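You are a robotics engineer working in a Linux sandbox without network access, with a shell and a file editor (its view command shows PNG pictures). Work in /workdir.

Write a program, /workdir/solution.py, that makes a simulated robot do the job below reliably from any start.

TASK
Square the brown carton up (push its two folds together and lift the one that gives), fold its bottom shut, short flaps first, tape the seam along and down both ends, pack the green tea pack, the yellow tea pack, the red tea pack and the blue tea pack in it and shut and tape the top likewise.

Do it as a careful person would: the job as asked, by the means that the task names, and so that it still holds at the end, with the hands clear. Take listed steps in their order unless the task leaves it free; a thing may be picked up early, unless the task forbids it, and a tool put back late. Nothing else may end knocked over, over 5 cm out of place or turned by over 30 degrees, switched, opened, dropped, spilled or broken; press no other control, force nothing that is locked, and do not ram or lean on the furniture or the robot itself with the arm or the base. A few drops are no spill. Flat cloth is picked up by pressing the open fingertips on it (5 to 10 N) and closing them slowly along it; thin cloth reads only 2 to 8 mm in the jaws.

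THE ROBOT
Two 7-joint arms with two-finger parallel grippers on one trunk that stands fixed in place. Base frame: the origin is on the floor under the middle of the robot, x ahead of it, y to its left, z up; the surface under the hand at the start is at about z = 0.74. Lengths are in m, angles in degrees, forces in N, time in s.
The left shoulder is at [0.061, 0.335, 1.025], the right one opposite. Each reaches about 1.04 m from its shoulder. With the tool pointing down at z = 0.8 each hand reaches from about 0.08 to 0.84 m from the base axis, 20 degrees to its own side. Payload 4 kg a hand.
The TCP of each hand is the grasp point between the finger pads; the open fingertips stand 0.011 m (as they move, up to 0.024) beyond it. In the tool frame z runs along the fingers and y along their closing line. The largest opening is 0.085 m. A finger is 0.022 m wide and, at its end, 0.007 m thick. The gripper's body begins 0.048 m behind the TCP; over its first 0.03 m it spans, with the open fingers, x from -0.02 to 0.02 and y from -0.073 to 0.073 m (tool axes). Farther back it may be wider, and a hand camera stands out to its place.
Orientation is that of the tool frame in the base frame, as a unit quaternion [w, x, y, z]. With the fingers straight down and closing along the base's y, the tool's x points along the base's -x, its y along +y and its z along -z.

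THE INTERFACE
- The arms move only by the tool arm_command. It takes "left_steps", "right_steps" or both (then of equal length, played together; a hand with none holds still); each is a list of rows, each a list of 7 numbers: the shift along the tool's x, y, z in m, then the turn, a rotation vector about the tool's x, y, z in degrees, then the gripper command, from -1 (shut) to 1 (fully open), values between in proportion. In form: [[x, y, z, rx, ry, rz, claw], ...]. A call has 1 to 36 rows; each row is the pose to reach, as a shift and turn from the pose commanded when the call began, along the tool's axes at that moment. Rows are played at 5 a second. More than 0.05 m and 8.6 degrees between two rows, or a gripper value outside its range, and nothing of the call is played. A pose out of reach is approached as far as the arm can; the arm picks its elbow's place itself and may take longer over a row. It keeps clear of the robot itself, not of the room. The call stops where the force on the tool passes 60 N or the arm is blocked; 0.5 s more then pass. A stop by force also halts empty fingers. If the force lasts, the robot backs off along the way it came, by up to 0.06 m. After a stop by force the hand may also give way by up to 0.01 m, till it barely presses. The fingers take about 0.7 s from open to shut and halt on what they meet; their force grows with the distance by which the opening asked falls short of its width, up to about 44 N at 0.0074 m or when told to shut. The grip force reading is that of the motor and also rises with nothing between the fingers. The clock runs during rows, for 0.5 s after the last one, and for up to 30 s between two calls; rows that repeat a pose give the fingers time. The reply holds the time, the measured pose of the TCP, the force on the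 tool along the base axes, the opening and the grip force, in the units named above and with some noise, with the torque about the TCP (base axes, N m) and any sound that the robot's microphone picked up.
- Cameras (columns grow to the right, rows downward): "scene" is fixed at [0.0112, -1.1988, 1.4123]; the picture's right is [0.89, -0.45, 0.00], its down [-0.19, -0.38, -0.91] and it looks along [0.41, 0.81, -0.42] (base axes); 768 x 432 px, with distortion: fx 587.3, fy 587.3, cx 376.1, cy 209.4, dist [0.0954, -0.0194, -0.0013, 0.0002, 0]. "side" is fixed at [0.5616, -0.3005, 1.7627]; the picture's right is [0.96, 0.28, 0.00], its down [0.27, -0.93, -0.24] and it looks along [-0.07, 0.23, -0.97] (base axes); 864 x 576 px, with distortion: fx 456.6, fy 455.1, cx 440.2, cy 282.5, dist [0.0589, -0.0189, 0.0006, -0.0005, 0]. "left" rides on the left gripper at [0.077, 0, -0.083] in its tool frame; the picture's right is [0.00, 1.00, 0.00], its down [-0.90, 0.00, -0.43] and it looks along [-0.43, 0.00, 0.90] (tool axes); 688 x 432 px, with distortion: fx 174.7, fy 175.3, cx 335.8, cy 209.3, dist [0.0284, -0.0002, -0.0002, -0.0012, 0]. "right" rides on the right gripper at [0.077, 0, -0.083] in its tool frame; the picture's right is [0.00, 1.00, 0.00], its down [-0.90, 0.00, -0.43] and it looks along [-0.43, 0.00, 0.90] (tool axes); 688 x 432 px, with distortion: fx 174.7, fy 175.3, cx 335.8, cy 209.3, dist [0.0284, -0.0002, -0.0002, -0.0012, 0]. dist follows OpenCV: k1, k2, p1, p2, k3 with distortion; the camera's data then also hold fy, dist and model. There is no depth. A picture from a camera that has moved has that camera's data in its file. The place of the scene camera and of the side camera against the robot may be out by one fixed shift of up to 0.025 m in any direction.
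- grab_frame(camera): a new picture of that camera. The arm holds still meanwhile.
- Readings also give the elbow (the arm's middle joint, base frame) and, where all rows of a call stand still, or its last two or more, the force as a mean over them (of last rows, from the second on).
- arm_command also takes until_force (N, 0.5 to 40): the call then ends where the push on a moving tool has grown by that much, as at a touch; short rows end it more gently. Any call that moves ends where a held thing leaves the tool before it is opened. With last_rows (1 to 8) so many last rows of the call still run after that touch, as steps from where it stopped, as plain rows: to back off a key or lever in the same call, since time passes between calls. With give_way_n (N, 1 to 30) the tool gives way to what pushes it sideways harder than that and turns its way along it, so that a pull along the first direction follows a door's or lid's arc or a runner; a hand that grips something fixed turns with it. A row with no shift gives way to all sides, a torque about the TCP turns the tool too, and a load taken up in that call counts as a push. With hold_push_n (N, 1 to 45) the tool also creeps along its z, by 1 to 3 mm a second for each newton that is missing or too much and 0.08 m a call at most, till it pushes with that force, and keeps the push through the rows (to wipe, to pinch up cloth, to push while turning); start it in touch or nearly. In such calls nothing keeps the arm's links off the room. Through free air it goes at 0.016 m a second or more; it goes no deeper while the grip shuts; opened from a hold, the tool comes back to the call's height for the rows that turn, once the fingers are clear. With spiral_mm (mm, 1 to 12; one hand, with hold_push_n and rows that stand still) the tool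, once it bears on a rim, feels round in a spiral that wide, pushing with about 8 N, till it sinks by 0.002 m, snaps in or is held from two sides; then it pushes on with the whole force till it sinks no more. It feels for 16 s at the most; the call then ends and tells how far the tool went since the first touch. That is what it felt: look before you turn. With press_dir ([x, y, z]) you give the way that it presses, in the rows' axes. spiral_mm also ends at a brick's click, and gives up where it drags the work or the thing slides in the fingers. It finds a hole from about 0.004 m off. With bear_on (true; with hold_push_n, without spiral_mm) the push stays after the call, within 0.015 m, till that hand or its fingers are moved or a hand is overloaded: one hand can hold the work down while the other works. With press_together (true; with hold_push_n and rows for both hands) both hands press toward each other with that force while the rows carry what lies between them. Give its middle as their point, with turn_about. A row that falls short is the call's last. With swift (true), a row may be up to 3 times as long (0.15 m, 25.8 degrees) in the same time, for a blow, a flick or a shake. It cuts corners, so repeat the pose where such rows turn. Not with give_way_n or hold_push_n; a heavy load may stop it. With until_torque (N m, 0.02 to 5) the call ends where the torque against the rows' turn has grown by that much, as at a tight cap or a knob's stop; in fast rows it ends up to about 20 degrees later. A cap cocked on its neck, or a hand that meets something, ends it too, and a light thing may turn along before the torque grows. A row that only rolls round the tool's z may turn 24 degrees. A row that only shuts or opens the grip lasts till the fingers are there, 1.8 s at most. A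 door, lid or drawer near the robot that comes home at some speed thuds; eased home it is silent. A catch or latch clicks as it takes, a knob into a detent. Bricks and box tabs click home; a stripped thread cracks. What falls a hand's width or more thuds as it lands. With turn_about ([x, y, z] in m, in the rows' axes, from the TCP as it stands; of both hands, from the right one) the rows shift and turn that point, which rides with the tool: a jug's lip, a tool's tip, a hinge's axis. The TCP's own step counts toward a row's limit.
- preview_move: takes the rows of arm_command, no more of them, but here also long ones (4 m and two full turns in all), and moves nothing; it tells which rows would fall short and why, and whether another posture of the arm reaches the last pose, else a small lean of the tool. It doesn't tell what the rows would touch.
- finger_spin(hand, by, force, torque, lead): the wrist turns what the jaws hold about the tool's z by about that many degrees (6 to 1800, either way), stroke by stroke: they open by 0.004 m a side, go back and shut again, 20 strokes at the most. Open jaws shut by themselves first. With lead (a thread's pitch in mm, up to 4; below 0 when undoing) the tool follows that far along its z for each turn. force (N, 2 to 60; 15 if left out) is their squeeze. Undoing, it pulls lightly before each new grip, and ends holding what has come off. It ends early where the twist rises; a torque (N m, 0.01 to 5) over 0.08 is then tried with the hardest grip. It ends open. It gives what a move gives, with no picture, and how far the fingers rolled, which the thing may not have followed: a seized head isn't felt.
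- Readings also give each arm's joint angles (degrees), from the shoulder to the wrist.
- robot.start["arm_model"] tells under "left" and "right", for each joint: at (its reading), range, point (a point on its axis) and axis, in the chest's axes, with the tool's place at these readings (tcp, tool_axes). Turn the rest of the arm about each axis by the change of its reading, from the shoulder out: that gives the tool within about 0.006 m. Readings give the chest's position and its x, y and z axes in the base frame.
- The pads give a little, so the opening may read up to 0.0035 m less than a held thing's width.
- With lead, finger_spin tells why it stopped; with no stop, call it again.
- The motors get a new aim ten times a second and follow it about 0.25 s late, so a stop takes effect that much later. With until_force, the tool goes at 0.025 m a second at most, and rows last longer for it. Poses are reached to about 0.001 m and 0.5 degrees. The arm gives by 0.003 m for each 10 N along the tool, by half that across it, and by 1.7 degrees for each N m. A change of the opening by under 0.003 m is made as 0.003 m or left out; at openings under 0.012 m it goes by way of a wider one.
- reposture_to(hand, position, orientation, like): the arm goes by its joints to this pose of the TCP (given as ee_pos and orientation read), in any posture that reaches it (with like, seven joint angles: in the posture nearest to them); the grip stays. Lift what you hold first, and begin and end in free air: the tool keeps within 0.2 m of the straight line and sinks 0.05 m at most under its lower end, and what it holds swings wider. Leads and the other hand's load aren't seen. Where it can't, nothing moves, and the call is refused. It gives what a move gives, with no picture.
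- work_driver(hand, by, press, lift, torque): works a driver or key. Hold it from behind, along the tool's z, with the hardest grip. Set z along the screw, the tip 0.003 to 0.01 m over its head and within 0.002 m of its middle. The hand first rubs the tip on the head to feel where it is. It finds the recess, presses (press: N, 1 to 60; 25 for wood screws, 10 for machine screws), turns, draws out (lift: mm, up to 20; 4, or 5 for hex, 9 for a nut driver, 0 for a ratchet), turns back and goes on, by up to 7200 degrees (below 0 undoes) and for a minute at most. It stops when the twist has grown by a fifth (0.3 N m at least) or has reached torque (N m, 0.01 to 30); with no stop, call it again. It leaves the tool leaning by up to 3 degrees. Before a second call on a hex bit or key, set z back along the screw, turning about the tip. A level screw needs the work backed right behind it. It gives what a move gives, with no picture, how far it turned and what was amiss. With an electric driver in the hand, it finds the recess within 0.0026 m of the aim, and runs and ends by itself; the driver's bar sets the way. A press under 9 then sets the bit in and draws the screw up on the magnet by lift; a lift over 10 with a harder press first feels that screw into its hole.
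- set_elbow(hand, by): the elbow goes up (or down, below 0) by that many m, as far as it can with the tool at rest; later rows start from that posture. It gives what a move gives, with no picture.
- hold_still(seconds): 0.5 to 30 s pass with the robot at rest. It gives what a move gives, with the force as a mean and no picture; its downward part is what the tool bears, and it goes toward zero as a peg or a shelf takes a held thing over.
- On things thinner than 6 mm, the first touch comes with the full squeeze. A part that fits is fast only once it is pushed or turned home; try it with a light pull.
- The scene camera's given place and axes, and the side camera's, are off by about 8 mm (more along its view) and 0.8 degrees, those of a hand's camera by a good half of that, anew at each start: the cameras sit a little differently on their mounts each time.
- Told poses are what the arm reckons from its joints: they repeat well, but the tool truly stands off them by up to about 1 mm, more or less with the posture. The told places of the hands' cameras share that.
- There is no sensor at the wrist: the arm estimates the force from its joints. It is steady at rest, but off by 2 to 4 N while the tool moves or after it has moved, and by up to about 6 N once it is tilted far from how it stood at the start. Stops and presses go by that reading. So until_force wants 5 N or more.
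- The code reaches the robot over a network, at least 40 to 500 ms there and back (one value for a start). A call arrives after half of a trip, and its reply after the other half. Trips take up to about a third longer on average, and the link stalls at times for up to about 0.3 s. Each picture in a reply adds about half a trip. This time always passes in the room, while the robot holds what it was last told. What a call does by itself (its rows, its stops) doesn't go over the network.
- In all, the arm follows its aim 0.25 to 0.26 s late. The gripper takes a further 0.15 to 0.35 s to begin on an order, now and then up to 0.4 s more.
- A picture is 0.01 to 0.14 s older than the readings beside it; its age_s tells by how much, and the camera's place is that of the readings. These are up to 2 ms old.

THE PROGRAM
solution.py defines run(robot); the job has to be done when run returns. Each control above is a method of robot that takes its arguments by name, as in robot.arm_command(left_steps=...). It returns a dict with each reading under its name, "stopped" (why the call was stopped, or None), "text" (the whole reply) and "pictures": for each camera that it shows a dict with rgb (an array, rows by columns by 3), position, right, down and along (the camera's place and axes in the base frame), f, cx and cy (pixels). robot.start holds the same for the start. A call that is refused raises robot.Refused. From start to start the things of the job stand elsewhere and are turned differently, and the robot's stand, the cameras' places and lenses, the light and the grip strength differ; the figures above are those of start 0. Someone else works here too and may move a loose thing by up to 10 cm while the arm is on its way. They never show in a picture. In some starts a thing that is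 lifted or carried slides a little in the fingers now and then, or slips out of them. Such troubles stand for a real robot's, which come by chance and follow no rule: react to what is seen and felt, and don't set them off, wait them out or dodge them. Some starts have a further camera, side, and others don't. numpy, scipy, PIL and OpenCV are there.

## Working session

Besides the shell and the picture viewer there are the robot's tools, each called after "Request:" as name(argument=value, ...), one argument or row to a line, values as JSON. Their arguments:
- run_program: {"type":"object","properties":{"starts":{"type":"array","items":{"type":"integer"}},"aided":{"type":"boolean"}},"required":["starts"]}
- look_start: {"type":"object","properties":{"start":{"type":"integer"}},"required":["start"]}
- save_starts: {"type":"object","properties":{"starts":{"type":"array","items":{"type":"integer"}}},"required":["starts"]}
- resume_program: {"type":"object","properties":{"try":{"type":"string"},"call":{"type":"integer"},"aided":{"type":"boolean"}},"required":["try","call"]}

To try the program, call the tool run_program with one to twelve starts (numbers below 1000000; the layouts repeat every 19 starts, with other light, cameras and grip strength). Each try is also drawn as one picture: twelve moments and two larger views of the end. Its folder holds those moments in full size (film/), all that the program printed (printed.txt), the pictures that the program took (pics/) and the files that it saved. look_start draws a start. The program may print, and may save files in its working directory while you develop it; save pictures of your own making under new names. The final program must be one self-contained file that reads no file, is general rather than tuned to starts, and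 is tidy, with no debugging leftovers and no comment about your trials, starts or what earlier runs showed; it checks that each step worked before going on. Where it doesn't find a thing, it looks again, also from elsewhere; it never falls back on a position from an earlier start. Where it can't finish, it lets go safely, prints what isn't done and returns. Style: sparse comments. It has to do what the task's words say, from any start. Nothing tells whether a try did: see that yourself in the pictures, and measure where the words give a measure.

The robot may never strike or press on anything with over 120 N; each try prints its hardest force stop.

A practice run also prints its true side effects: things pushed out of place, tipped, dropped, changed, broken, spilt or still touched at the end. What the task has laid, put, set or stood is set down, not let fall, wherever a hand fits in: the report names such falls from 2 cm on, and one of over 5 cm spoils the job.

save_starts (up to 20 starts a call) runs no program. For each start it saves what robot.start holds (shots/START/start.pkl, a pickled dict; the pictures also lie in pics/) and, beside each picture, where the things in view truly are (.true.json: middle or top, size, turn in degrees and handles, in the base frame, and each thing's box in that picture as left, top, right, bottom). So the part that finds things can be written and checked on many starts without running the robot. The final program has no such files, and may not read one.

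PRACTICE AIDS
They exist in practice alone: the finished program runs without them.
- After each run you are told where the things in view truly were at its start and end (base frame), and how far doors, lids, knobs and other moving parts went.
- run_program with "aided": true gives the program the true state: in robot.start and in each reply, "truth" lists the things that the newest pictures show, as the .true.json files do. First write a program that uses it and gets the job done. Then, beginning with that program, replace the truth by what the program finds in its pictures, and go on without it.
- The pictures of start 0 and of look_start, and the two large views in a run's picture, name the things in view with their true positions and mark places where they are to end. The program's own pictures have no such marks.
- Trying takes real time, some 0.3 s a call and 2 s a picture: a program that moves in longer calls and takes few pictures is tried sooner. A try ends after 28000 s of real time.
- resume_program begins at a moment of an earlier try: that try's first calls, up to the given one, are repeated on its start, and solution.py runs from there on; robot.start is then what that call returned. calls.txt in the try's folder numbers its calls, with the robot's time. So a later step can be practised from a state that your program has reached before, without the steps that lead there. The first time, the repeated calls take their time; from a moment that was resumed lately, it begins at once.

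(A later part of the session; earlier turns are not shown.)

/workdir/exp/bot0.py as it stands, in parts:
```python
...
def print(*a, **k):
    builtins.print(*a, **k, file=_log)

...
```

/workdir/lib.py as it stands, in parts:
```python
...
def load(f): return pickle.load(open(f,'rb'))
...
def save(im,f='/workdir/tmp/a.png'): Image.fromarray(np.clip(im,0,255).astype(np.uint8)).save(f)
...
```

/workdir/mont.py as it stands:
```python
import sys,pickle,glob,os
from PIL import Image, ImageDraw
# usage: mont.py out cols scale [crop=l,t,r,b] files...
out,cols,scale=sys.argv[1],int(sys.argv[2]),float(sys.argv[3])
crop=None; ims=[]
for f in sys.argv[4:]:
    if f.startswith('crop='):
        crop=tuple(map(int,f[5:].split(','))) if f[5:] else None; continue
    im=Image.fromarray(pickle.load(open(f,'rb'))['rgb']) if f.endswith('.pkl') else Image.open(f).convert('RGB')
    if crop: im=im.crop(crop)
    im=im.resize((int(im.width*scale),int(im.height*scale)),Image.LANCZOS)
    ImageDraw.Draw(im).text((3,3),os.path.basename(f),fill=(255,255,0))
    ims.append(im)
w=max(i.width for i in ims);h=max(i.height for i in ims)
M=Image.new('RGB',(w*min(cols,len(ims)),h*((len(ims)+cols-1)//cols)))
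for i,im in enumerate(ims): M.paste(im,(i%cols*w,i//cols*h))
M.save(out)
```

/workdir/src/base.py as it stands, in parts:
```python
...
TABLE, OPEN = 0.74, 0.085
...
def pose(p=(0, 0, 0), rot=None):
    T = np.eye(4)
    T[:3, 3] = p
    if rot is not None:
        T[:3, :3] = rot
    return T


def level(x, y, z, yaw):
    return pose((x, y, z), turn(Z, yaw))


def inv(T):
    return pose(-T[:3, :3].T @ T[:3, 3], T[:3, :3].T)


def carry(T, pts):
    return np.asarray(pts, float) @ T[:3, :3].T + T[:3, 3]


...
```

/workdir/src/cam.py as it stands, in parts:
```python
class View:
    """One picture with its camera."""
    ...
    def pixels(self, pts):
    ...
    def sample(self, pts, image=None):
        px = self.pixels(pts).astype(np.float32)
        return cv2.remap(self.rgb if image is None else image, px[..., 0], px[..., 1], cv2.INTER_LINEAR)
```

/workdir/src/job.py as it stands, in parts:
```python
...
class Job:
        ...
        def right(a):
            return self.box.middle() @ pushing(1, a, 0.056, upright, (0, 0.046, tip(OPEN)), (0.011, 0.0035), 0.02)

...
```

Request:
run_program(
  starts=[18,9,14],
  aided=true,
)

```text
start 18: the program ran to its end; ended at 542 s after 255 calls; force stops 0; side effects: none; picture: runs/043_start18/film.png
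truly, at the start (base frame, m): brown carton middle [0.495, -0.165, 0.742], turned -99.0 degrees; tea pack middle [0.347, 0.006, 0.78], turned -178.0 degrees; brown carton inside top [0.451, -0.158, 0.813], turned -99.0 degrees; tea pack middle [0.53, 0.144, 0.78], turned -96.0 degrees; tea pack middle [0.633, 0.176, 0.78], turned -82.0 degrees; tea pack middle [0.605, 0.039, 0.78], turned 132.0 degrees; brown carton left bottom flap middle [0.418, -0.123, 0.748], turned to 0.0 degrees (shut 90.0, open 0.0); brown carton front bottom flap middle [0.409, -0.152, 0.742], turned to 0.0 degrees (shut 90.0, open 0.0); brown carton left wall middle [0.499, -0.135, 0.748], turned to 2.0 degrees (shut 90.0, open 0.0); brown carton back bottom flap middle [0.388, -0.29, 0.751], turned to 0.0 degrees (shut 90.0, open 0.0); brown carton back wall middle [0.473, -0.303, 0.751], turned to 178.0 degrees (shut 90.0, open 0.0); brown carton left top flap middle [0.581, -0.148, 0.748], turned to 0.0 degrees (shut 90.0, open 0.0); brown carton front top flap middle [0.58, -0.179, 0.742], turned to 0.0 degrees (shut 90.0, open 0.0); brown carton back top flap middle [0.558, -0.317, 0.751], turned to 0.0 degrees (shut 90.0, open 0.0)
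truly, at the end (base frame, m): brown carton middle [0.52, -0.293, 0.792], turned -98.0 degrees; tea pack middle [0.49, -0.236, 0.787], turned -99.0 degrees; brown carton inside top [0.449, -0.283, 0.748], turned -98.0 degrees; tea pack middle [0.474, -0.335, 0.787], turned 82.0 degrees; tea pack middle [0.425, -0.226, 0.787], turned -99.0 degrees; tea pack middle [0.414, -0.325, 0.787], turned -98.0 degrees; brown carton front top flap middle [0.495, -0.289, 0.868], turned to 45.3 degrees (shut 90.0, open 0.0); brown carton back top flap middle [0.398, -0.277, 0.872], turned to 35.5 degrees (shut 90.0, open 0.0); brown carton left top flap middle [0.459, -0.218, 0.841], turned to 87.2 degrees (shut 90.0, open 0.0); brown carton right top flap middle [0.438, -0.349, 0.841], turned to 86.4 degrees (shut 90.0, open 0.0); brown carton left wall middle [0.463, -0.183, 0.792], turned to 88.9 degrees (shut 90.0, open 0.0); brown carton right wall middle [0.433, -0.384, 0.792], turned to 88.9 degrees (shut 90.0, open 0.0); brown carton back wall middle [0.377, -0.274, 0.792], turned to 91.1 degrees (shut 90.0, open 0.0); brown carton front bottom flap middle [0.484, -0.288, 0.742], turned to 90.0 degrees (shut 90.0, open 0.0); brown carton left bottom flap middle [0.459, -0.218, 0.745], turned to 89.7 degrees (shut 90.0, open 0.0); brown carton right bottom flap middle [0.438, -0.349, 0.745], turned to 89.7 degrees (shut 90.0, open 0.0)
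truly, parts that move: brown carton left bottom flap turns from 90 (shut) to 0 (open) degrees: 0 at the start, 0 to 90 on the way, 89.7 at the end; brown carton front bottom flap turns from 90 (shut) to 0 (open) degrees: 0 at the start, -0.5 to 90.3 on the way, 90 at the end; brown carton left wall turns from 90 (shut) to 0 (open) degrees: 2 at the start, 2 to 135 on the way, 88.9 at the end; brown carton back bottom flap turns from 90 (shut) to 0 (open) degrees: 0 at the start, 0 to 90.3 on the way, 89.8 at the end; brown carton back wall turns from 90 (shut) to 0 (open) degrees: 178 at the start, 45 to 178 on the way, 91.1 at the end; brown carton left top flap turns from 90 (shut) to 0 (open) degrees: 0 at the start, -4.4 to 90.4 on the way, 87.2 at the end; brown carton front top flap turns from 90 (shut) to 0 (open) degrees: 0 at the start, -1.4 to 84.3 on the way, 45.3 at the end; brown carton back top flap turns from 90 (shut) to 0 (open) degrees: 0 at the start, -0.5 to 65.9 on the way, 35.5 at the end

start 9: the program ran to its end; ended at 355 s after 176 calls; force stops 0; side effects: none; picture: runs/043_start9/film.png
truly, at the start (base frame, m): brown carton middle [0.556, -0.137, 0.742], turned -115.0 degrees; tea pack middle [0.663, 0.195, 0.78], turned 174.0 degrees; brown carton inside top [0.515, -0.118, 0.813], turned -115.0 degrees; tea pack middle [0.409, 0.168, 0.78], turned 3.0 degrees; tea pack middle [0.558, 0.078, 0.78], turned -179.0 degrees; tea pack middle [0.56, 0.161, 0.78], turned -159.0 degrees; brown carton back wall middle [0.497, -0.264, 0.751], turned to 178.0 degrees (shut 90.0, open 0.0); brown carton back bottom flap middle [0.419, -0.228, 0.751], turned to 0.0 degrees (shut 90.0, open 0.0); brown carton left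 wall middle [0.568, -0.109, 0.748], turned to 2.0 degrees (shut 90.0, open 0.0); brown carton front bottom flap middle [0.477, -0.101, 0.742], turned to 0.0 degrees (shut 90.0, open 0.0); brown carton left bottom flap middle [0.493, -0.075, 0.748], turned to 0.0 degrees (shut 90.0, open 0.0); brown carton back top flap middle [0.576, -0.3, 0.751], turned to 0.0 degrees (shut 90.0, open 0.0); brown carton right bottom flap middle [0.41, -0.257, 0.744], turned to -0.0 degrees (shut 90.0, open 0.0); brown carton front top flap middle [0.634, -0.173, 0.742], turned to 0.0 degrees (shut 90.0, open 0.0); brown carton left top flap middle [0.643, -0.144, 0.748], turned to 0.0 degrees (shut 90.0, open 0.0); carton leaflet middle [0.903, -0.121, 0.873], turned -80.0 degrees
truly, at the end (base frame, m): brown carton middle [0.562, -0.222, 0.792], turned -98.0 degrees; tea pack middle [0.529, -0.168, 0.787], turned 81.0 degrees; brown carton inside top [0.491, -0.211, 0.748], turned -98.0 degrees; tea pack middle [0.409, 0.168, 0.78], turned 3.0 degrees; tea pack middle [0.559, 0.087, 0.78], turned -179.0 degrees; tea pack middle [0.56, 0.161, 0.78], turned -159.0 degrees; brown carton left top flap middle [0.505, -0.11, 0.875], turned to -1.4 degrees (shut 90.0, open 0.0); brown carton left wall middle [0.505, -0.11, 0.792], turned to 89.9 degrees (shut 90.0, open 0.0); brown carton back top flap middle [0.42, -0.201, 0.879], turned to 0.9 degrees (shut 90.0, open 0.0); brown carton left bottom flap middle [0.5, -0.146, 0.746], turned to 89.9 degrees (shut 90.0, open 0.0); brown carton back wall middle [0.419, -0.201, 0.792], turned to 90.1 degrees (shut 90.0, open 0.0); brown carton front top flap middle [0.561, -0.222, 0.879], turned to 0.6 degrees (shut 90.0, open 0.0);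 brown carton back bottom flap middle [0.455, -0.206, 0.742], turned to 90.2 degrees (shut 90.0, open 0.0); brown carton front bottom flap middle [0.526, -0.217, 0.742], turned to 90.2 degrees (shut 90.0, open 0.0); brown carton right top flap middle [0.476, -0.312, 0.875], turned to -0.0 degrees (shut 90.0, open 0.0)
truly, parts that move: brown carton back wall turns from 90 (shut) to 0 (open) degrees: 178 at the start, 45 to 178 on the way, 90.1 at the end; brown carton back bottom flap turns from 90 (shut) to 0 (open) degrees: 0 at the start, 0 to 90.3 on the way, 90.2 at the end; brown carton left wall turns from 90 (shut) to 0 (open) degrees: 2 at the start, 2 to 135 on the way, 89.9 at the end; brown carton front bottom flap turns from 90 (shut) to 0 (open) degrees: 0 at the start, -0.1 to 90.4 on the way, 90.2 at the end; brown carton left bottom flap turns from 90 (shut) to 0 (open) degrees: 0 at the start, 0 to 90 on the way, 89.9 at the end; brown carton back top flap turns from 90 (shut) to 0 (open) degrees: 0 at the start, -0.5 to 2.8 on the way, 0.9 at the end; brown carton right bottom flap turns from 90 (shut) to 0 (open) degrees: -0 at the start, -0 to 90 on the way, 89.9 at the end; brown carton front top flap turns from 90 (shut) to 0 (open) degrees: 0 at the start, -0.8 to 1.6 on the way, 0.6 at the end

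start 14: the program ran to its end; ended at 648 s after 291 calls; force stops 0; side effects: carton right is still touched; picture: runs/043_start14/film.png
truly, at the start (base frame, m): brown carton middle [0.433, -0.261, 0.742], turned -76.0 degrees; tea pack middle [0.387, -0.077, 0.78], turned -152.0 degrees; brown carton inside top [0.389, -0.271, 0.813], turned -76.0 degrees; tea pack middle [0.404, 0.026, 0.78], turned -71.0 degrees; tea pack middle [0.503, -0.075, 0.78], turned -66.0 degrees; tea pack middle [0.607, 0.077, 0.78], turned -48.0 degrees; brown carton left wall middle [0.425, -0.231, 0.748], turned to 2.0 degrees (shut 90.0, open 0.0); brown carton left top flap middle [0.505, -0.212, 0.748], turned to 0.0 degrees (shut 90.0, open 0.0); brown carton back wall middle [0.466, -0.396, 0.751], turned to 178.0 degrees (shut 90.0, open 0.0); brown carton front top flap middle [0.517, -0.24, 0.742], turned to 0.0 degrees (shut 90.0, open 0.0); brown carton back top flap middle [0.55, -0.376, 0.751], turned to 0.0 degrees (shut 90.0, open 0.0); brown carton left bottom flap middle [0.345, -0.251, 0.748], turned to 0.0 degrees (shut 90.0, open 0.0); brown carton front bottom flap middle [0.349, -0.281, 0.742], turned to 0.0 degrees (shut 90.0, open 0.0); brown carton back bottom flap middle [0.382, -0.417, 0.751], turned to 0.0 degrees (shut 90.0, open 0.0); brown carton right wall middle [0.473, -0.426, 0.744], turned to 2.0 degrees (shut 90.0, open 0.0); brown carton right top flap middle [0.553, -0.406, 0.744], turned to -0.0 degrees (shut 90.0, open 0.0)
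truly, at the end (base frame, m): brown carton middle [0.267, -0.402, 0.766], turned 180.0 degrees; tea pack middle [0.275, -0.365, 0.765], turned 0.0 degrees; brown carton inside top [0.29, -0.329, 0.731], turned 180.0 degrees; tea pack middle [0.215, -0.372, 0.727], turned 0.0 degrees; tea pack middle [0.273, -0.299, 0.768], turned 180.0 degrees; tea pack middle [0.213, -0.306, 0.729], turned 180.0 degrees; brown carton left top flap middle [0.294, -0.333, 0.844], turned to 89.6 degrees (shut 90.0, open 0.0); brown carton left wall middle [0.35, -0.331, 0.825], turned to 89.9 degrees (shut 90.0, open 0.0); brown carton front top flap middle [0.238, -0.369, 0.81], turned to 89.2 degrees (shut 90.0, open 0.0); brown carton back top flap middle [0.236, -0.297, 0.812], turned to 89.2 degrees (shut 90.0, open 0.0); brown carton left bottom flap middle [0.346, -0.329, 0.766], turned to 89.7 degrees (shut 90.0, open 0.0); brown carton back wall middle [0.263, -0.259, 0.771], turned to 90.1 degrees (shut 90.0, open 0.0); brown carton front bottom flap middle [0.294, -0.364, 0.725], turned to 90.0 degrees (shut 90.0, open 0.0); brown carton back bottom flap middle [0.292, -0.292, 0.728], turned to 90.0 degrees (shut 90.0, open 0.0); brown carton right top flap middle [0.184, -0.332, 0.771], turned to 89.6 degrees (shut 90.0, open 0.0); brown carton right wall middle [0.18, -0.33, 0.712], turned to 89.9 degrees (shut 90.0, open 0.0)
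truly, parts that move: brown carton left wall turns from 90 (shut) to 0 (open) degrees: 2 at the start, 2 to 135 on the way, 89.9 at the end; brown carton left top flap turns from 90 (shut) to 0 (open) degrees: 0 at the start, -2.8 to 90 on the way, 89.6 at the end; brown carton back wall turns from 90 (shut) to 0 (open) degrees: 178 at the start, 45 to 178 on the way, 90.1 at the end; brown carton front top flap turns from 90 (shut) to 0 (open) degrees: 0 at the start, -0.5 to 90.3 on the way, 89.2 at the end; brown carton back top flap turns from 90 (shut) to 0 (open) degrees: 0 at the start, -0.5 to 90.3 on the way, 89.2 at the end; brown carton left bottom flap turns from 90 (shut) to 0 (open) degrees: 0 at the start, 0 to 90 on the way, 89.7 at the end; brown carton front bottom flap turns from 90 (shut) to 0 (open) degrees: 0 at the start, -0.1 to 90.4 on the way, 90 at the end; brown carton back bottom flap turns from 90 (shut) to 0 (open) degrees: 0 at the start, 0 to 90.3 on the way, 90 at the end
```

```bash
cd /workdir; for d in $(ls -d runs/* | tail -3); do echo $d; grep "^==" $d/log.txt | tail -1; grep -c reposture $d/log.txt; grep REFUSED $d/log.txt;  grep "^[0-9]" $d/log.txt | tail -3 | cut -c1-220; tail -1 $d/log.txt | cut -c1-200; done
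```

```text
runs/043_start14
== 14 tape cpu 15
14
REFUSED reposture_to it found no way there; nothing moved [   8.   47.  -56.   41. -140. -100.   96.] [array([  47.,   29.,   98.,   91.,  151.,  -93., -130.]), array([-30.,  10., -19.,  94.,   3.,  77.,  11.])]
REFUSED reposture_to it found no way there; nothing moved [ 28.  38.  21.  66.   5. -96. -17.] [array([  47.,   29.,   98.,   91.,  151.,  -93., -130.]), array([-30.,  10., -19.,  94.,   3.,  77.,  11.])]
285 [638] lay_gun:6 R:F0,1,-1 g60.4 | 0.265 -0.330 y-180.1 w90.1 f[90 90 89 89] off 24mm 34d
286 [640] lay_gun:7 R:F0,0,-1 g60.4 | 0.265 -0.331 y-180.1 w90.1 f[90 90 89 89] off 24mm 34d
287 [648] inspect:2 L:F1,0,-1 g84.8 R:F0,0,0 g85.2 | 0.265 -0.331 y-180.1 w90.1 f[90 90 89 89] off 24mm 34d
287 [648] inspect:2 L:F1,0,-1 g84.8 R:F0,0,0 g85.2 | 0.265 -0.331 y-180.1 w90.1 f[90 90 89 89] off 24mm 34d
runs/043_start18
== 13 to_tape cpu 17
21
REFUSED reposture_to it found no way there; nothing moved [  45.   34.  -51.   75. -124.  -63.   79.] [array([  17.,   41.,   -9.,   79.,  112.,  -78., -104.]), array([ 36.,  27.,  47.,  93., -21.,  69.,   6.])]
REFUSED reposture_to it found no way there; nothing moved [  45.   34.  -51.   75. -124.  -63.   79.] [array([ 32.,  37., -30.,  77.,  -6., -71., -13.]), array([ 36.,  27.,  47.,  93., -21.,  69.,   6.])]
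REFUSED reposture_to it found no way there; nothing moved [  45.   34.  -51.   75. -124.  -63.   79.] [array([ 40.,  35., -38.,  76., -66., -66.,  32.]), array([ 36.,  27.,  47.,  93., -21.,  69.,   6.])]
250 [530] approach:4 L:F0,-4,0 g27.9 | 0.448 -0.284 y-98.4 w91.1 f[87 86 36 45]
251 [537] approach:4 reposture_to L:F1,-4,2 g27.9 [  17   40   -9   78  112  -77 -103]->[ 31  37 -29  77  -5 -70 -13] | 0.448 -0.284 y-98.4 w91.1 f[87 86 36 45]
252 [541] approach:4 reposture_to L:F0,-3,-1 g27.9 [ 31  37 -29  77  -5 -70 -13]->[ 39  34 -37  76 -65 -65  32] | 0.448 -0.284 y-98.4 w91.1 f[87 86 36 45]

runs/043_start9
== 11 fill cpu 11
5
174 [351] stow:25 R:F1,1,-1 g82.5 | 0.490 -0.211 y-98.3 w90.1 f[-1 -0 1 1]
175 [352] park:2 L:F-2,2,-1 g82.7 | 0.490 -0.211 y-98.3 w90.1 f[-1 -0 1 1]
176 [355] pick:7 R:e15,-47,1 F0,-1,0 g85.1 | 0.490 -0.211 y-98.3 w90.1 f[-1 -0 1 1] >right hand out of reach, approached as far as the arm can: row 9 (row 9: the arm would meet the other arm; short by 0.011 m and 2.
```

```bash
cd /workdir && sed -i 's|d=$(ls -d runs/$(printf %03d $1)_\*)|d=$(ls -d runs/0*$1* \| head -1)|' lg && ./lg 43_start14 "== 13" | cut -c1-150 | head -32;  ./lg 43_start9 "== 11" | cut -c1-130 | grep -n "park\|repos"; tail -8 runs/043_start9/log.txt | head -1 | cut -c1-50
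```

```text
runs/043_start14
== 13 to_tape cpu 14
250 [536] approach:4 L:F0,0,-6 g28.0 | 0.427 -0.367 y-98.5 w90.0 f[86 86 37 42]
251 [549] approach:4 reposture_to L:F2,0,-1 g28.0 [  28   42   -4   74  107  -72 -108]->[ 53  60 -93  54 -80 -94  76] | 0.427 -0.367 y-98.5 w90.0 f[86
252 [551] approach:4 L:F1,0,0 g60.0 R:F-2,0,1 g60.4 | 0.427 -0.367 y-98.4 w90.0 f[86 86 37 42]
255 [554] handle:2 L:F-1,1,-1 g60.0 R:F1,1,-1 g60.4 | 0.427 -0.367 y-98.4 w90.0 f[86 86 37 42]
256 [556] handle:3 L:e-8,0,0 F-9,5,0 g60.4 R:e5,-3,1 F11,-2,-2 g60.4 | 0.427 -0.369 y-98.5 w90.1 f[86 86 37 42]
257 [562] handle:4 L:e0,5,0 F-3,8,-2 g60.4 R:e3,-8,1 F4,-11,0 g60.4 | 0.434 -0.269 y-165.7 w90.1 f[86 86 37 42]
258 [563] handle:5 L:F0,-2,-3 g60.0 R:F-2,2,0 g60.4 | 0.433 -0.268 y-165.8 w90.1 f[86 86 37 42]
259 [565] handle:7 L:F0,0,-3 g60.0 R:F0,1,-1 g60.4 | 0.433 -0.268 y-165.8 w90.1 f[86 86 37 42]
== 14 tape cpu 15
260 [572] approach:4 L:F0,-2,0 g74.8 | 0.433 -0.268 y-165.8 w90.1 f[86 86 37 42]
263 [574] tape:26 L:F0,-1,0 g74.8 | 0.433 -0.268 y-165.8 w90.1 f[86 86 37 42]
264 [576] tape:27 L:e1,-2,14 F0,1,16 g78.0 | 0.433 -0.268 y-165.8 w90.1 f[90 90 90 90]
265 [580] take_gun:5 R:e-2,0,1 F-2,2,0 g60.4 | 0.433 -0.268 y-165.8 w90.1 f[90 90 90 90]
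266 [582] take_gun:6 R:e-2,1,2 F-2,1,1 g60.4 | 0.433 -0.268 y-165.8 w90.1 f[90 90 90 90]
268 [584] take_gun:11 R:F-2,1,0 g60.4 | 0.433 -0.268 y-165.8 w90.1 f[90 90 90 90]
269 [585] take_gun:12 R:e-2,-1,1 F-2,0,2 g22.0 | 0.433 -0.268 y-165.8 w90.1 f[90 90 90 90]
270 [590] take_gun:13 R:F-3,-1,-3 g22.0 | 0.433 -0.268 y-165.8 w90.1 f[90 90 90 90]
271 [593] tape:29 R:F-2,0,-3 g22.0 | 0.433 -0.268 y-165.8 w90.1 f[90 90 90 90]
272 [600] tape:30 R:e8,4,9 F12,7,11 g35.2 | 0.433 -0.268 y-165.9 w90.1 f[90 90 90 90] >heard: rip, snap, rip, snap, rip, rip
273 [601] tape:31 L:e-1,0,-11 F1,0,-1 g74.8 | 0.261 -0.325 y-180.1 w90.1 f[90 90 89 89] off 22mm 27d >heard: snap >stopped in row 4 (left hand): the h
274 [602] tape:31 L:F2,0,-1 g74.8 R:F-1,0,-3 g22.0 | 0.262 -0.326 y-180.2 w90.1 f[90 90 89 89] off 23mm 30d
275 [606] tape:32 L:F-1,0,-3 g74.8 | 0.262 -0.326 y-180.2 w90.1 f[90 90 89 89] off 23mm 30d
276 [613] tape:33 R:F4,1,-3 g22.4 | 0.262 -0.326 y-179.7 w90.1 f[90 90 89 89] off 23mm 30d
277 [615] tape:34 L:F0,-1,-1 g74.8 m5 | 0.262 -0.326 y-179.7 w90.1 f[90 90 89 89] off 23mm 30d
278 [617] tape:35 L:F0,0,-2 g74.8 | 0.262 -0.326 y-179.7 w90.1 f[90 90 89 89] off 23mm 30d
279 [621] tape:36 R:e1,2,6 F2,1,14 g26.0 | 0.262 -0.326 y-179.8 w90.1 f[90 90 89 89] off 23mm 30d
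280 [628] tape:37 R:F-2,-1,-3 g22.0 | 0.265 -0.330 y-179.9 w90.1 f[90 86 89 89] off 24mm 34d
281 [630] tape:39 L:F0,1,-2 g74.8 m3 | 0.265 -0.330 y-179.9 w90.1 f[90 90 89 89] off 24mm 34d
282 [634] lay_gun:3 R:F-1,1,-4 g22.0 | 0.265 -0.330 y-180.1 w90.1 f[90 90 89 89] off 24mm 34d
283 [635] lay_gun:4 R:F-1,2,-1 g22.0 | 0.265 -0.330 y-180.1 w90.1 f[90 90 89 89] off 24mm 34d
3:144 [299] park:2 R:F1,1,-1 g60.1 | 0.490 -0.212 y-98.3 w90.1 f[-0 -0 1 1]
5:146 [305] pick:7 reposture_to L:F0,0,-1 g60.1 [  12   50   -3   53  119  -97 -116]->[ 37  47  76  48 126 -99 -72] | 0.491 -0.211 y
17:159 [331] park:2 L:F-1,2,-1 g82.5 | 0.491 -0.211 y-98.3 w90.1 f[-0 -0 1 1]
31:175 [352] park:2 L:F-2,2,-1 g82.7 | 0.490 -0.211 y-98.3 w90.1 f[-1 -0 1 1]
    ~~~~~~~~~~~~~~~^^^^^^^^^^^^^^^^^^^^^^^^^^^^^^^
```

View /workdir/runs/043_start14/film.png

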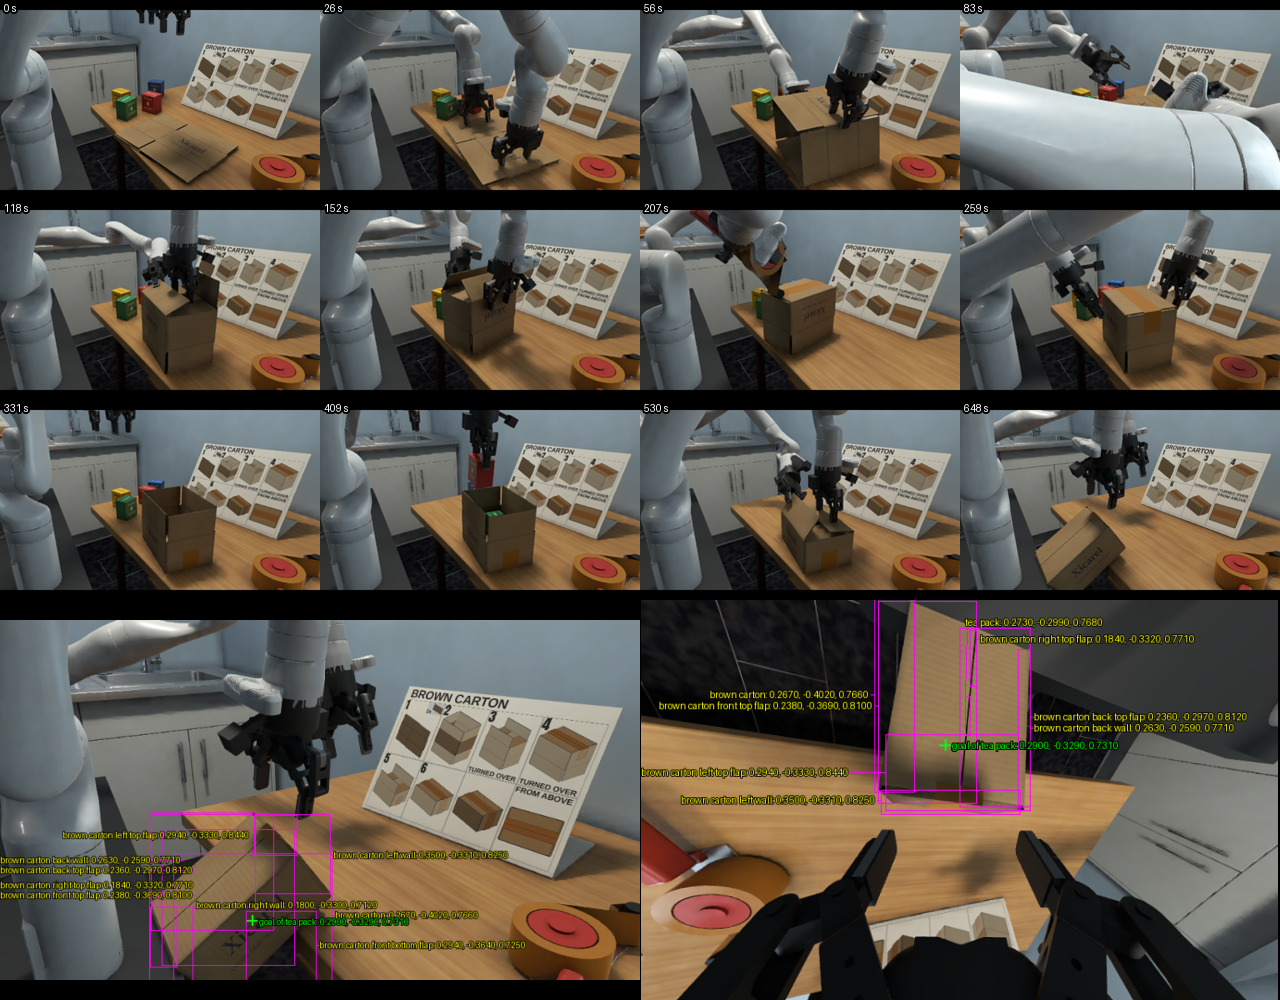

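```bash
cd /workdir && for d in runs/043*; do echo $d; grep "tape:\(29\|30\|33\|36\|37\)\|lay_gun:4" $d/log.txt | sed 's/ w[0-9.]* f\[[^]]*\]//' | cut -c1-130; done; ls runs/043_start14/film runs/043_start14/v2[6-9]*; python3 mont.py tmp/a.png 2 1 runs/043_start14/v268.pkl runs/043_start14/v289.pkl
```

```text
runs/043_start14
93 [186] tape:29 R:F-1,-1,-3 g22.0 | 0.431 -0.269 y-166.3
94 [193] tape:30 R:e-1,1,7 F3,0,12 g22.0 | 0.431 -0.269 y-166.3 >heard: rip, rip, rip, rip, rip
98 [207] tape:33 R:F0,-1,0 g22.4 | 0.431 -0.270 y-166.1 >heard: rip, rip, rip, rip
101 [215] tape:36 R:e-4,0,0 F-9,-3,-1 g23.2 | 0.439 -0.268 y-165.0 >heard: rip, rip
102 [221] tape:37 R:F-2,-2,-3 g22.0 | 0.440 -0.267 y-164.8 >heard: snap
106 [231] lay_gun:4 R:e0,0,4 F-2,0,-3 g22.0 | 0.436 -0.267 y-164.8 >stopped in row 1 (right hand): the force on the tool changed b
271 [593] tape:29 R:F-2,0,-3 g22.0 | 0.433 -0.268 y-165.8
272 [600] tape:30 R:e8,4,9 F12,7,11 g35.2 | 0.433 -0.268 y-165.9 >heard: rip, snap, rip, snap, rip, rip
276 [613] tape:33 R:F4,1,-3 g22.4 | 0.262 -0.326 y-179.7 off 23mm 30d
279 [621] tape:36 R:e1,2,6 F2,1,14 g26.0 | 0.262 -0.326 y-179.8 off 23mm 30d
280 [628] tape:37 R:F-2,-1,-3 g22.0 | 0.265 -0.330 y-179.9 off 24mm 34d
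283 [635] lay_gun:4 R:F-1,2,-1 g22.0 | 0.265 -0.330 y-180.1 off 24mm 34d
runs/043_start18
93 [184] tape:29 R:F-3,1,-8 g22.1 | 0.460 -0.201 y-162.9
94 [191] tape:30 R:e6,3,9 F10,5,6 g35.7 | 0.460 -0.202 y-162.9 >heard: rip, rip, rip
98 [204] tape:33 R:F-1,-1,-7 g22.1 | 0.228 -0.301 y-180.6 off 43mm 43d
101 [211] tape:36 R:F-2,-1,-7 g22.1 | 0.228 -0.301 y-180.6 off 43mm 43d
102 [218] tape:37 R:F-2,0,-8 g22.1 | 0.228 -0.301 y-180.6 off 43mm 43d
105 [225] lay_gun:4 R:e0,1,2 F1,0,0 g22.1 | 0.228 -0.301 y-180.5 off 43mm 43d
runs/043_start9
93 [168] tape:29 R:F0,1,-4 g22.0 | 0.501 -0.202 y-167.5
94 [175] tape:30 R:e-1,1,8 F1,2,10 g22.0 | 0.501 -0.202 y-167.3 >heard: rip, rip, rip, rip, rip
98 [188] tape:33 R:F-1,1,0 g22.4 | 0.501 -0.200 y-167.3 >heard: rip, rip, rip, rip
101 [195] tape:36 R:e-5,1,-1 F-10,-1,-4 g23.5 | 0.505 -0.201 y-167.2 >heard: rip, rip
102 [201] tape:37 R:F-1,3,-5 g22.4 | 0.508 -0.200 y-166.9 >heard: snap
106 [209] lay_gun:4 R:e0,0,4 F0,1,-2 g22.0 | 0.503 -0.198 y-166.6 >stopped in row 1 (right hand): the force on the tool changed by
runs/043_start14/v261.pkl
runs/043_start14/v262.pkl
runs/043_start14/v267.pkl
runs/043_start14/v288.pkl
runs/043_start14/v289.pkl

runs/043_start14/film:
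00_0s.png
01_26s.png
02_56s.png
03_83s.png
04_118s.png
05_152s.png
06_207s.png
07_259s.png
08_331s.png
09_409s.png
10_530s.png
11_648s.pngTraceback (most recent call last):
  File "/workdir/mont.py", line 9, in <module>
    im=Image.fromarray(pickle.load(open(f,'rb'))['rgb']) if f.endswith('.pkl') else Image.open(f).convert('RGB')
                                   ~~~~^^^^^^^^
FileNotFoundError: [Errno 2] No such file or directory: 'runs/043_start14/v268.pkl'
```

View /workdir/tmp/a.png

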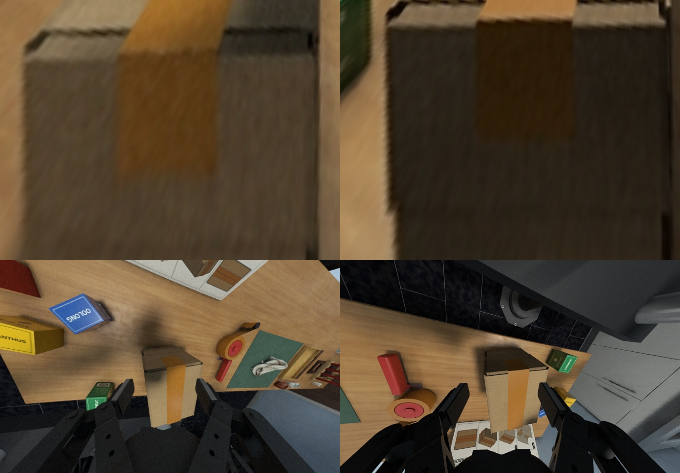

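```bash
cd /workdir
python3 mont.py tmp/a.png 4 0.5 $(ls runs/043_start9/v0*.pkl | head -10); ./py - <<'E'
from lib import *
for d in ('043_start9','043_start14','043_start18'):
    print(d,[(f[-7:-4],load(f)['step'].split()[0]+load(f)['cam'][0]) for f in sorted(glob.glob(f'runs/{d}/v*.pkl'))][8:] if d=='043_start14' else '')
p=load('runs/043_start9/v002.pkl'); print({k:v for k,v in p.items() if k not in('rgb','truth','joints','hands')})
for t in p['truth'][:3]: print(t)
import collections
c=collections.Counter()
for k in range(19):
    names={}
    for f in glob.glob(f'shots/{k}/**/*.true.json',recursive=True):
        j=json.load(open(f)); j=j if isinstance(j,list) else j.get('things',j)
        for t in j: names[t['name']]=t
    c.update(n for n in names if 'brown' not in n)
print(c)
E
```

```text
043_start9 
043_start14 [('014', '0l'), ('015', '0r'), ('017', '1l'), ('018', '1r'), ('024', '2l'), ('025', '2r'), ('027', '2l'), ('028', '2r'), ('035', '3l'), ('036', '3r'), ('047', '4l'), ('048', '4r'), ('055', '5l'), ('056', '5r'), ('073', '6l'), ('074', '6r'), ('081', '7l'), ('082', '7r'), ('089', '7r'), ('111', '7l'), ('112', '7r'), ('114', '8l'), ('115', '8r'), ('126', '9l'), ('127', '9r'), ('134', '10l'), ('135', '10r'), ('148', '11r'), ('154', '11r'), ('166', '11r'), ('172', '11r'), ('182', '11r'), ('186', '11r'), ('192', '11r'), ('206', '11l'), ('219', '11r'), ('225', '11r'), ('235', '12l'), ('236', '12r'), ('253', '13l'), ('254', '13r'), ('261', '14l'), ('262', '14r'), ('267', '14r'), ('288', '14l'), ('289', '14r')]
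043_start18 
{'position': array([0.3922, 0.0284, 1.1721]), 'right': array([-0.0018,  1.    ,  0.0026]), 'down': array([0.9025, 0.0005, 0.4308]), 'along': array([ 0.4308,  0.0031, -0.9024]), 'f': 174.7, 'cx': 335.8, 'cy': 209.3, 'fy': 175.3, 'dist': array([ 0.0284, -0.0002, -0.0002, -0.0012,  0.    ]), 'model': 'radial', 'age_s': 0.1, 'cam': 'left', 'step': '0 survey', 'gaps': {'left': 0.0851, 'right': 0.0851}, 'guess': None, 'gun': None, 'mount': array([[1., 0., 0., 0.],
       [0., 1., 0., 0.],
       [0., 0., 1., 0.],
       [0., 0., 0., 1.]])}
{'name': 'brown carton', 'centre': [0.556, -0.137, 0.742], 'size': [0.2, 0.101, 0.004], 'yaw': -115.0, 'tilt': 0, 'foot_top_z': [0.74, 0.743]}
{'name': 'tea pack', 'centre': [0.663, 0.195, 0.78], 'size': [0.07, 0.052, 0.08], 'yaw': 174.0, 'tilt': 0, 'foot_top_z': [0.74, 0.82]}
{'name': 'brown carton inside', 'top': [0.515, -0.118, 0.813], 'size': [0.188, 0.128], 'yaw': -115.0}
Counter({'tea pack': 19, 'carton leaflet': 7, 'red tape gun': 1})
```

View /workdir/tmp/a.png

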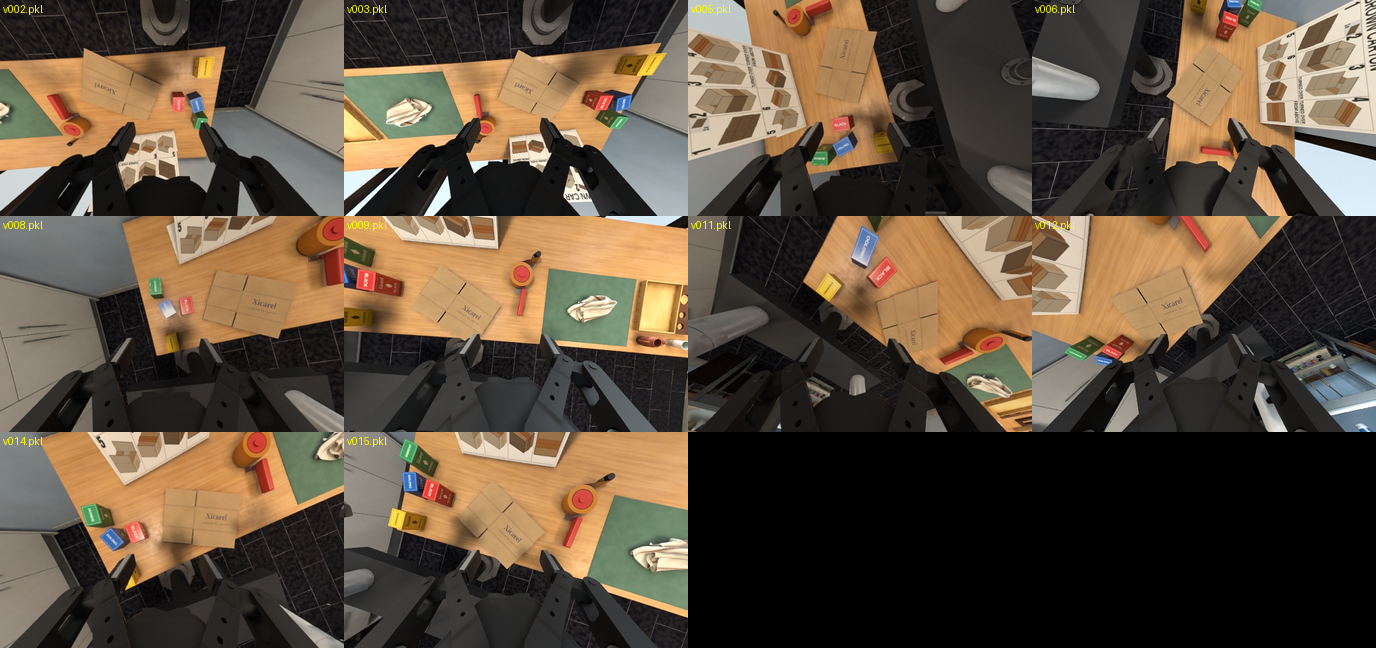

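```bash
cd /workdir && cat > tmp/cal.py <<'E'
from lib import *
import time,sys
def overhead(view,res=0.0015,z=TABLE):
    g=np.stack(np.meshgrid(np.arange(0.05,1.05,res),np.arange(-1.0,0.5,res),[z],indexing='ij'),-1)[:,:,0]
    return g,view.sample(g)
def features(view):
    g,im=overhead(view)
    grey=cv2.cvtColor(im,cv2.COLOR_RGB2GRAY)
    near=np.linalg.norm(g-view.T[:3,3],axis=2)<0.9
    mask=cv2.erode(np.uint8((grey>0)&near),np.ones((15,15),np.uint8))
    grey=np.uint8(255*(grey/255)**0.7)
    k,d=cv2.SIFT_create(2500,contrastThreshold=0.008).detectAndCompute(grey,mask)
    px=np.array([p.pt for p in k])-0.25
    pts=g[0,0]+np.c_[px[:,::-1]*0.0015,np.zeros(len(px))]
    r=carry(inv(view.T),pts); return r/np.linalg.norm(r,axis=1,keepdims=True),d
def calibrate(views,verbose=True):
    F=[features(v) for v in views]
    A=[];B=[];I=[];J=[]
    for i in range(len(views)):
        for j in range(i):
            for m,n in cv2.BFMatcher().knnMatch(F[i][1],F[j][1],k=2):
                if m.distance<0.75*n.distance:
                    I.append(i);J.append(j);A.append(F[i][0][m.queryIdx]);B.append(F[j][0][m.trainIdx])
    A,B,I,J=map(np.array,(A,B,I,J))
    def mounts(p): return {h:pose(q[:3]*0.004,Rot.from_rotvec(q[3:]*0.007).as_matrix()) for h,q in zip((L,R),p.reshape(2,6))}
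    def miss(p,pts=False):
        M=mounts(p); T=np.array([v.T@M[v.hand] for v in views])
        a=np.einsum('nij,nj->ni',T[I,:3,:3],A); b=np.einsum('nij,nj->ni',T[J,:3,:3],B); d=T[J,:3,3]-T[I,:3,3]
        n=np.cross(a,b); nn=(n*n).sum(1)+1e-12
        s=(np.cross(d,b)*n).sum(1)/nn; t=(np.cross(d,a)*n).sum(1)/nn
        e=175*(d*n).sum(1)/np.sqrt(nn)/np.hypot(s,t)
        return (e,s,t,T[I,:3,3]+a*s[:,None],nn) if pts else e
    p=np.zeros(12)
    for lim in (6,1.5,0.7):
        e,s,t,P,nn=miss(p,True); ok=(abs(e)<lim)&(np.minimum(s,t)>0.15)&(nn>0.01)
        A,B,I,J=A[ok],B[ok],I[ok],J[ok]
        r=optimize.least_squares(lambda p:np.r_[miss(p),0.2*p],p,loss='cauchy',f_scale=lim/4); p=r.x
    e,s,t,P,nn=miss(p,True)
    z=P[abs(P[:,2]-TABLE)<0.02,2]-TABLE; h,b=np.histogram(z,np.arange(-.02,.02,.0005))
    if verbose: print(len(e),'med %.2f'%np.median(abs(e)),'mm',(p.reshape(2,6)[:,:3]*4).round(1).tolist(),'deg',(p.reshape(2,6)[:,3:]*.4).round(2).tolist(),'sd',(4*0.2*np.sqrt(np.diag(np.linalg.inv(r.jac.T@r.jac)))[:3]).round(2),'table %.1f'%(1000*(b[ndimage.gaussian_filter1d(h*1.,2).argmax()]+.00025)),len(z))
    return mounts(p)
def survey(d):
    out=[]
    for f in sorted(glob.glob(f'runs/{d}/v*.pkl'))[:10]:
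        p=load(f); v=View(p); v.hand=p['cam']; out.append(v)
    return out
if __name__=='__main__':
    for d in ('043_start9','043_start14','043_start18','034_start18','026_start16'):
        t=time.time(); V=survey(d); M=calibrate(V); print(d,time.time()-t); pickle.dump(M,open(f'runs/{d}/mount.pkl','wb'))
        if d.startswith('043_start1'): calibrate(V[:8]); calibrate(V[:4]+V[6:])
E
./py tmp/cal.py
```

```text
5760 med 0.15 mm [[1.3, -0.4, 1.9], [2.7, 2.8, -4.7]] deg [[-0.01, -0.16, -0.2], [-0.15, -0.01, 0.09]] sd [0.08 0.09 0.2 ] table 13.3 2011
043_start9 3.9901392459869385
2266 med 0.15 mm [[-1.3, 0.1, -1.0], [-2.5, -2.1, 3.0]] deg [[0.37, 0.38, -0.02], [0.19, -0.07, -0.33]] sd [0.13 0.16 0.3 ] table 11.3 599
043_start14 3.7193715572357178
1315 med 0.15 mm [[-1.3, -0.2, -0.3], [-2.8, -2.1, 3.9]] deg [[0.37, 0.39, -0.02], [0.18, -0.07, -0.31]] sd [0.16 0.16 0.41] table 10.8 393
1137 med 0.16 mm [[-1.5, 0.4, -2.2], [-2.6, -2.1, 1.9]] deg [[0.35, 0.36, 0.1], [0.21, -0.08, -0.24]] sd [0.2  0.22 0.4 ] table 11.8 308
2546 med 0.16 mm [[3.1, 1.4, -1.5], [2.6, -0.6, 10.2]] deg [[0.05, -0.36, 0.14], [0.26, 0.52, -0.15]] sd [0.14 0.15 0.21] table 11.8 1094
043_start18 3.746936798095703
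1390 med 0.15 mm [[3.1, 1.8, -1.8], [2.8, -0.5, 10.3]] deg [[0.06, -0.36, 0.12], [0.28, 0.49, -0.11]] sd [0.17 0.17 0.31] table 12.3 621
1490 med 0.14 mm [[3.0, 0.9, -1.4], [2.4, -0.4, 10.5]] deg [[0.01, -0.33, 0.05], [0.28, 0.56, -0.26]] sd [0.19 0.23 0.24] table 11.8 665
2429 med 0.15 mm [[3.3, 1.5, -1.6], [2.6, -0.2, 10.5]] deg [[0.06, -0.39, 0.13], [0.3, 0.51, -0.11]] sd [0.13 0.15 0.22] table 12.3 1034
034_start18 3.8781561851501465
3193 med 0.11 mm [[4.5, -1.8, -4.8], [2.7, 1.1, 1.3]] deg [[0.66, 0.49, -0.06], [-0.27, 0.15, -0.34]] sd [0.1  0.12 0.15] table 12.8 1415
026_start16 3.627786874771118
```

```bash
cd /workdir && ./py - <<'E'
from lib import *
seen={}
for f in glob.glob('runs/043_start9/v0*.pkl'):
    for t in load(f)['truth']: seen[t['name']]=t
for k,t in seen.items():
    if 'left' in k or 'back' in k or 'brown' not in k: print(k,t['size'],t.get('foot_top_z'), {a:b for a,b in t.items() if a not in('name','size','centre','foot_top_z','yaw','tilt','pivot','axis','now','shut','open')})
def true_gun(truth):
    for t in truth:
        if t["name"].endswith("tape gun"):
            return level(*t["centre"][:2], 0.769, t["yaw"]) @ pose((0.141, -0.049, 0))
ims=[]
for d,n in (('043_start9',89),('043_start14',89),('043_start9',15),('043_start18',112)):
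    p=load(f'runs/{d}/v{n:03d}.pkl'); v=View(p); v.T=v.T@load(f'runs/{d}/mount.pkl')[p['cam']]
    G=true_gun(p['truth'])
    if G is None: G=true_gun(load(f'runs/{d}/v009.pkl')['truth']+load(f'runs/{d}/v015.pkl')['truth']+load(f'runs/{d}/v089.pkl')['truth'])
    c=v.pixels(carry(G,[(-.12,.04,0)]))[0].astype(int)
    ims.append(cv2.resize(cv2.getRectSubPix(v.rgb,(220,160),tuple(map(float,c))),None,fx=3,fy=3,interpolation=cv2.INTER_CUBIC))
save(np.vstack([np.hstack(ims[:2]),np.hstack(ims[2:])]))
E
```

```text
tea pack [0.07, 0.052, 0.08] [0.74, 0.82] {}Traceback (most recent call last):
  File "<stdin>", line 6, in <module>
KeyError: 'size'
```

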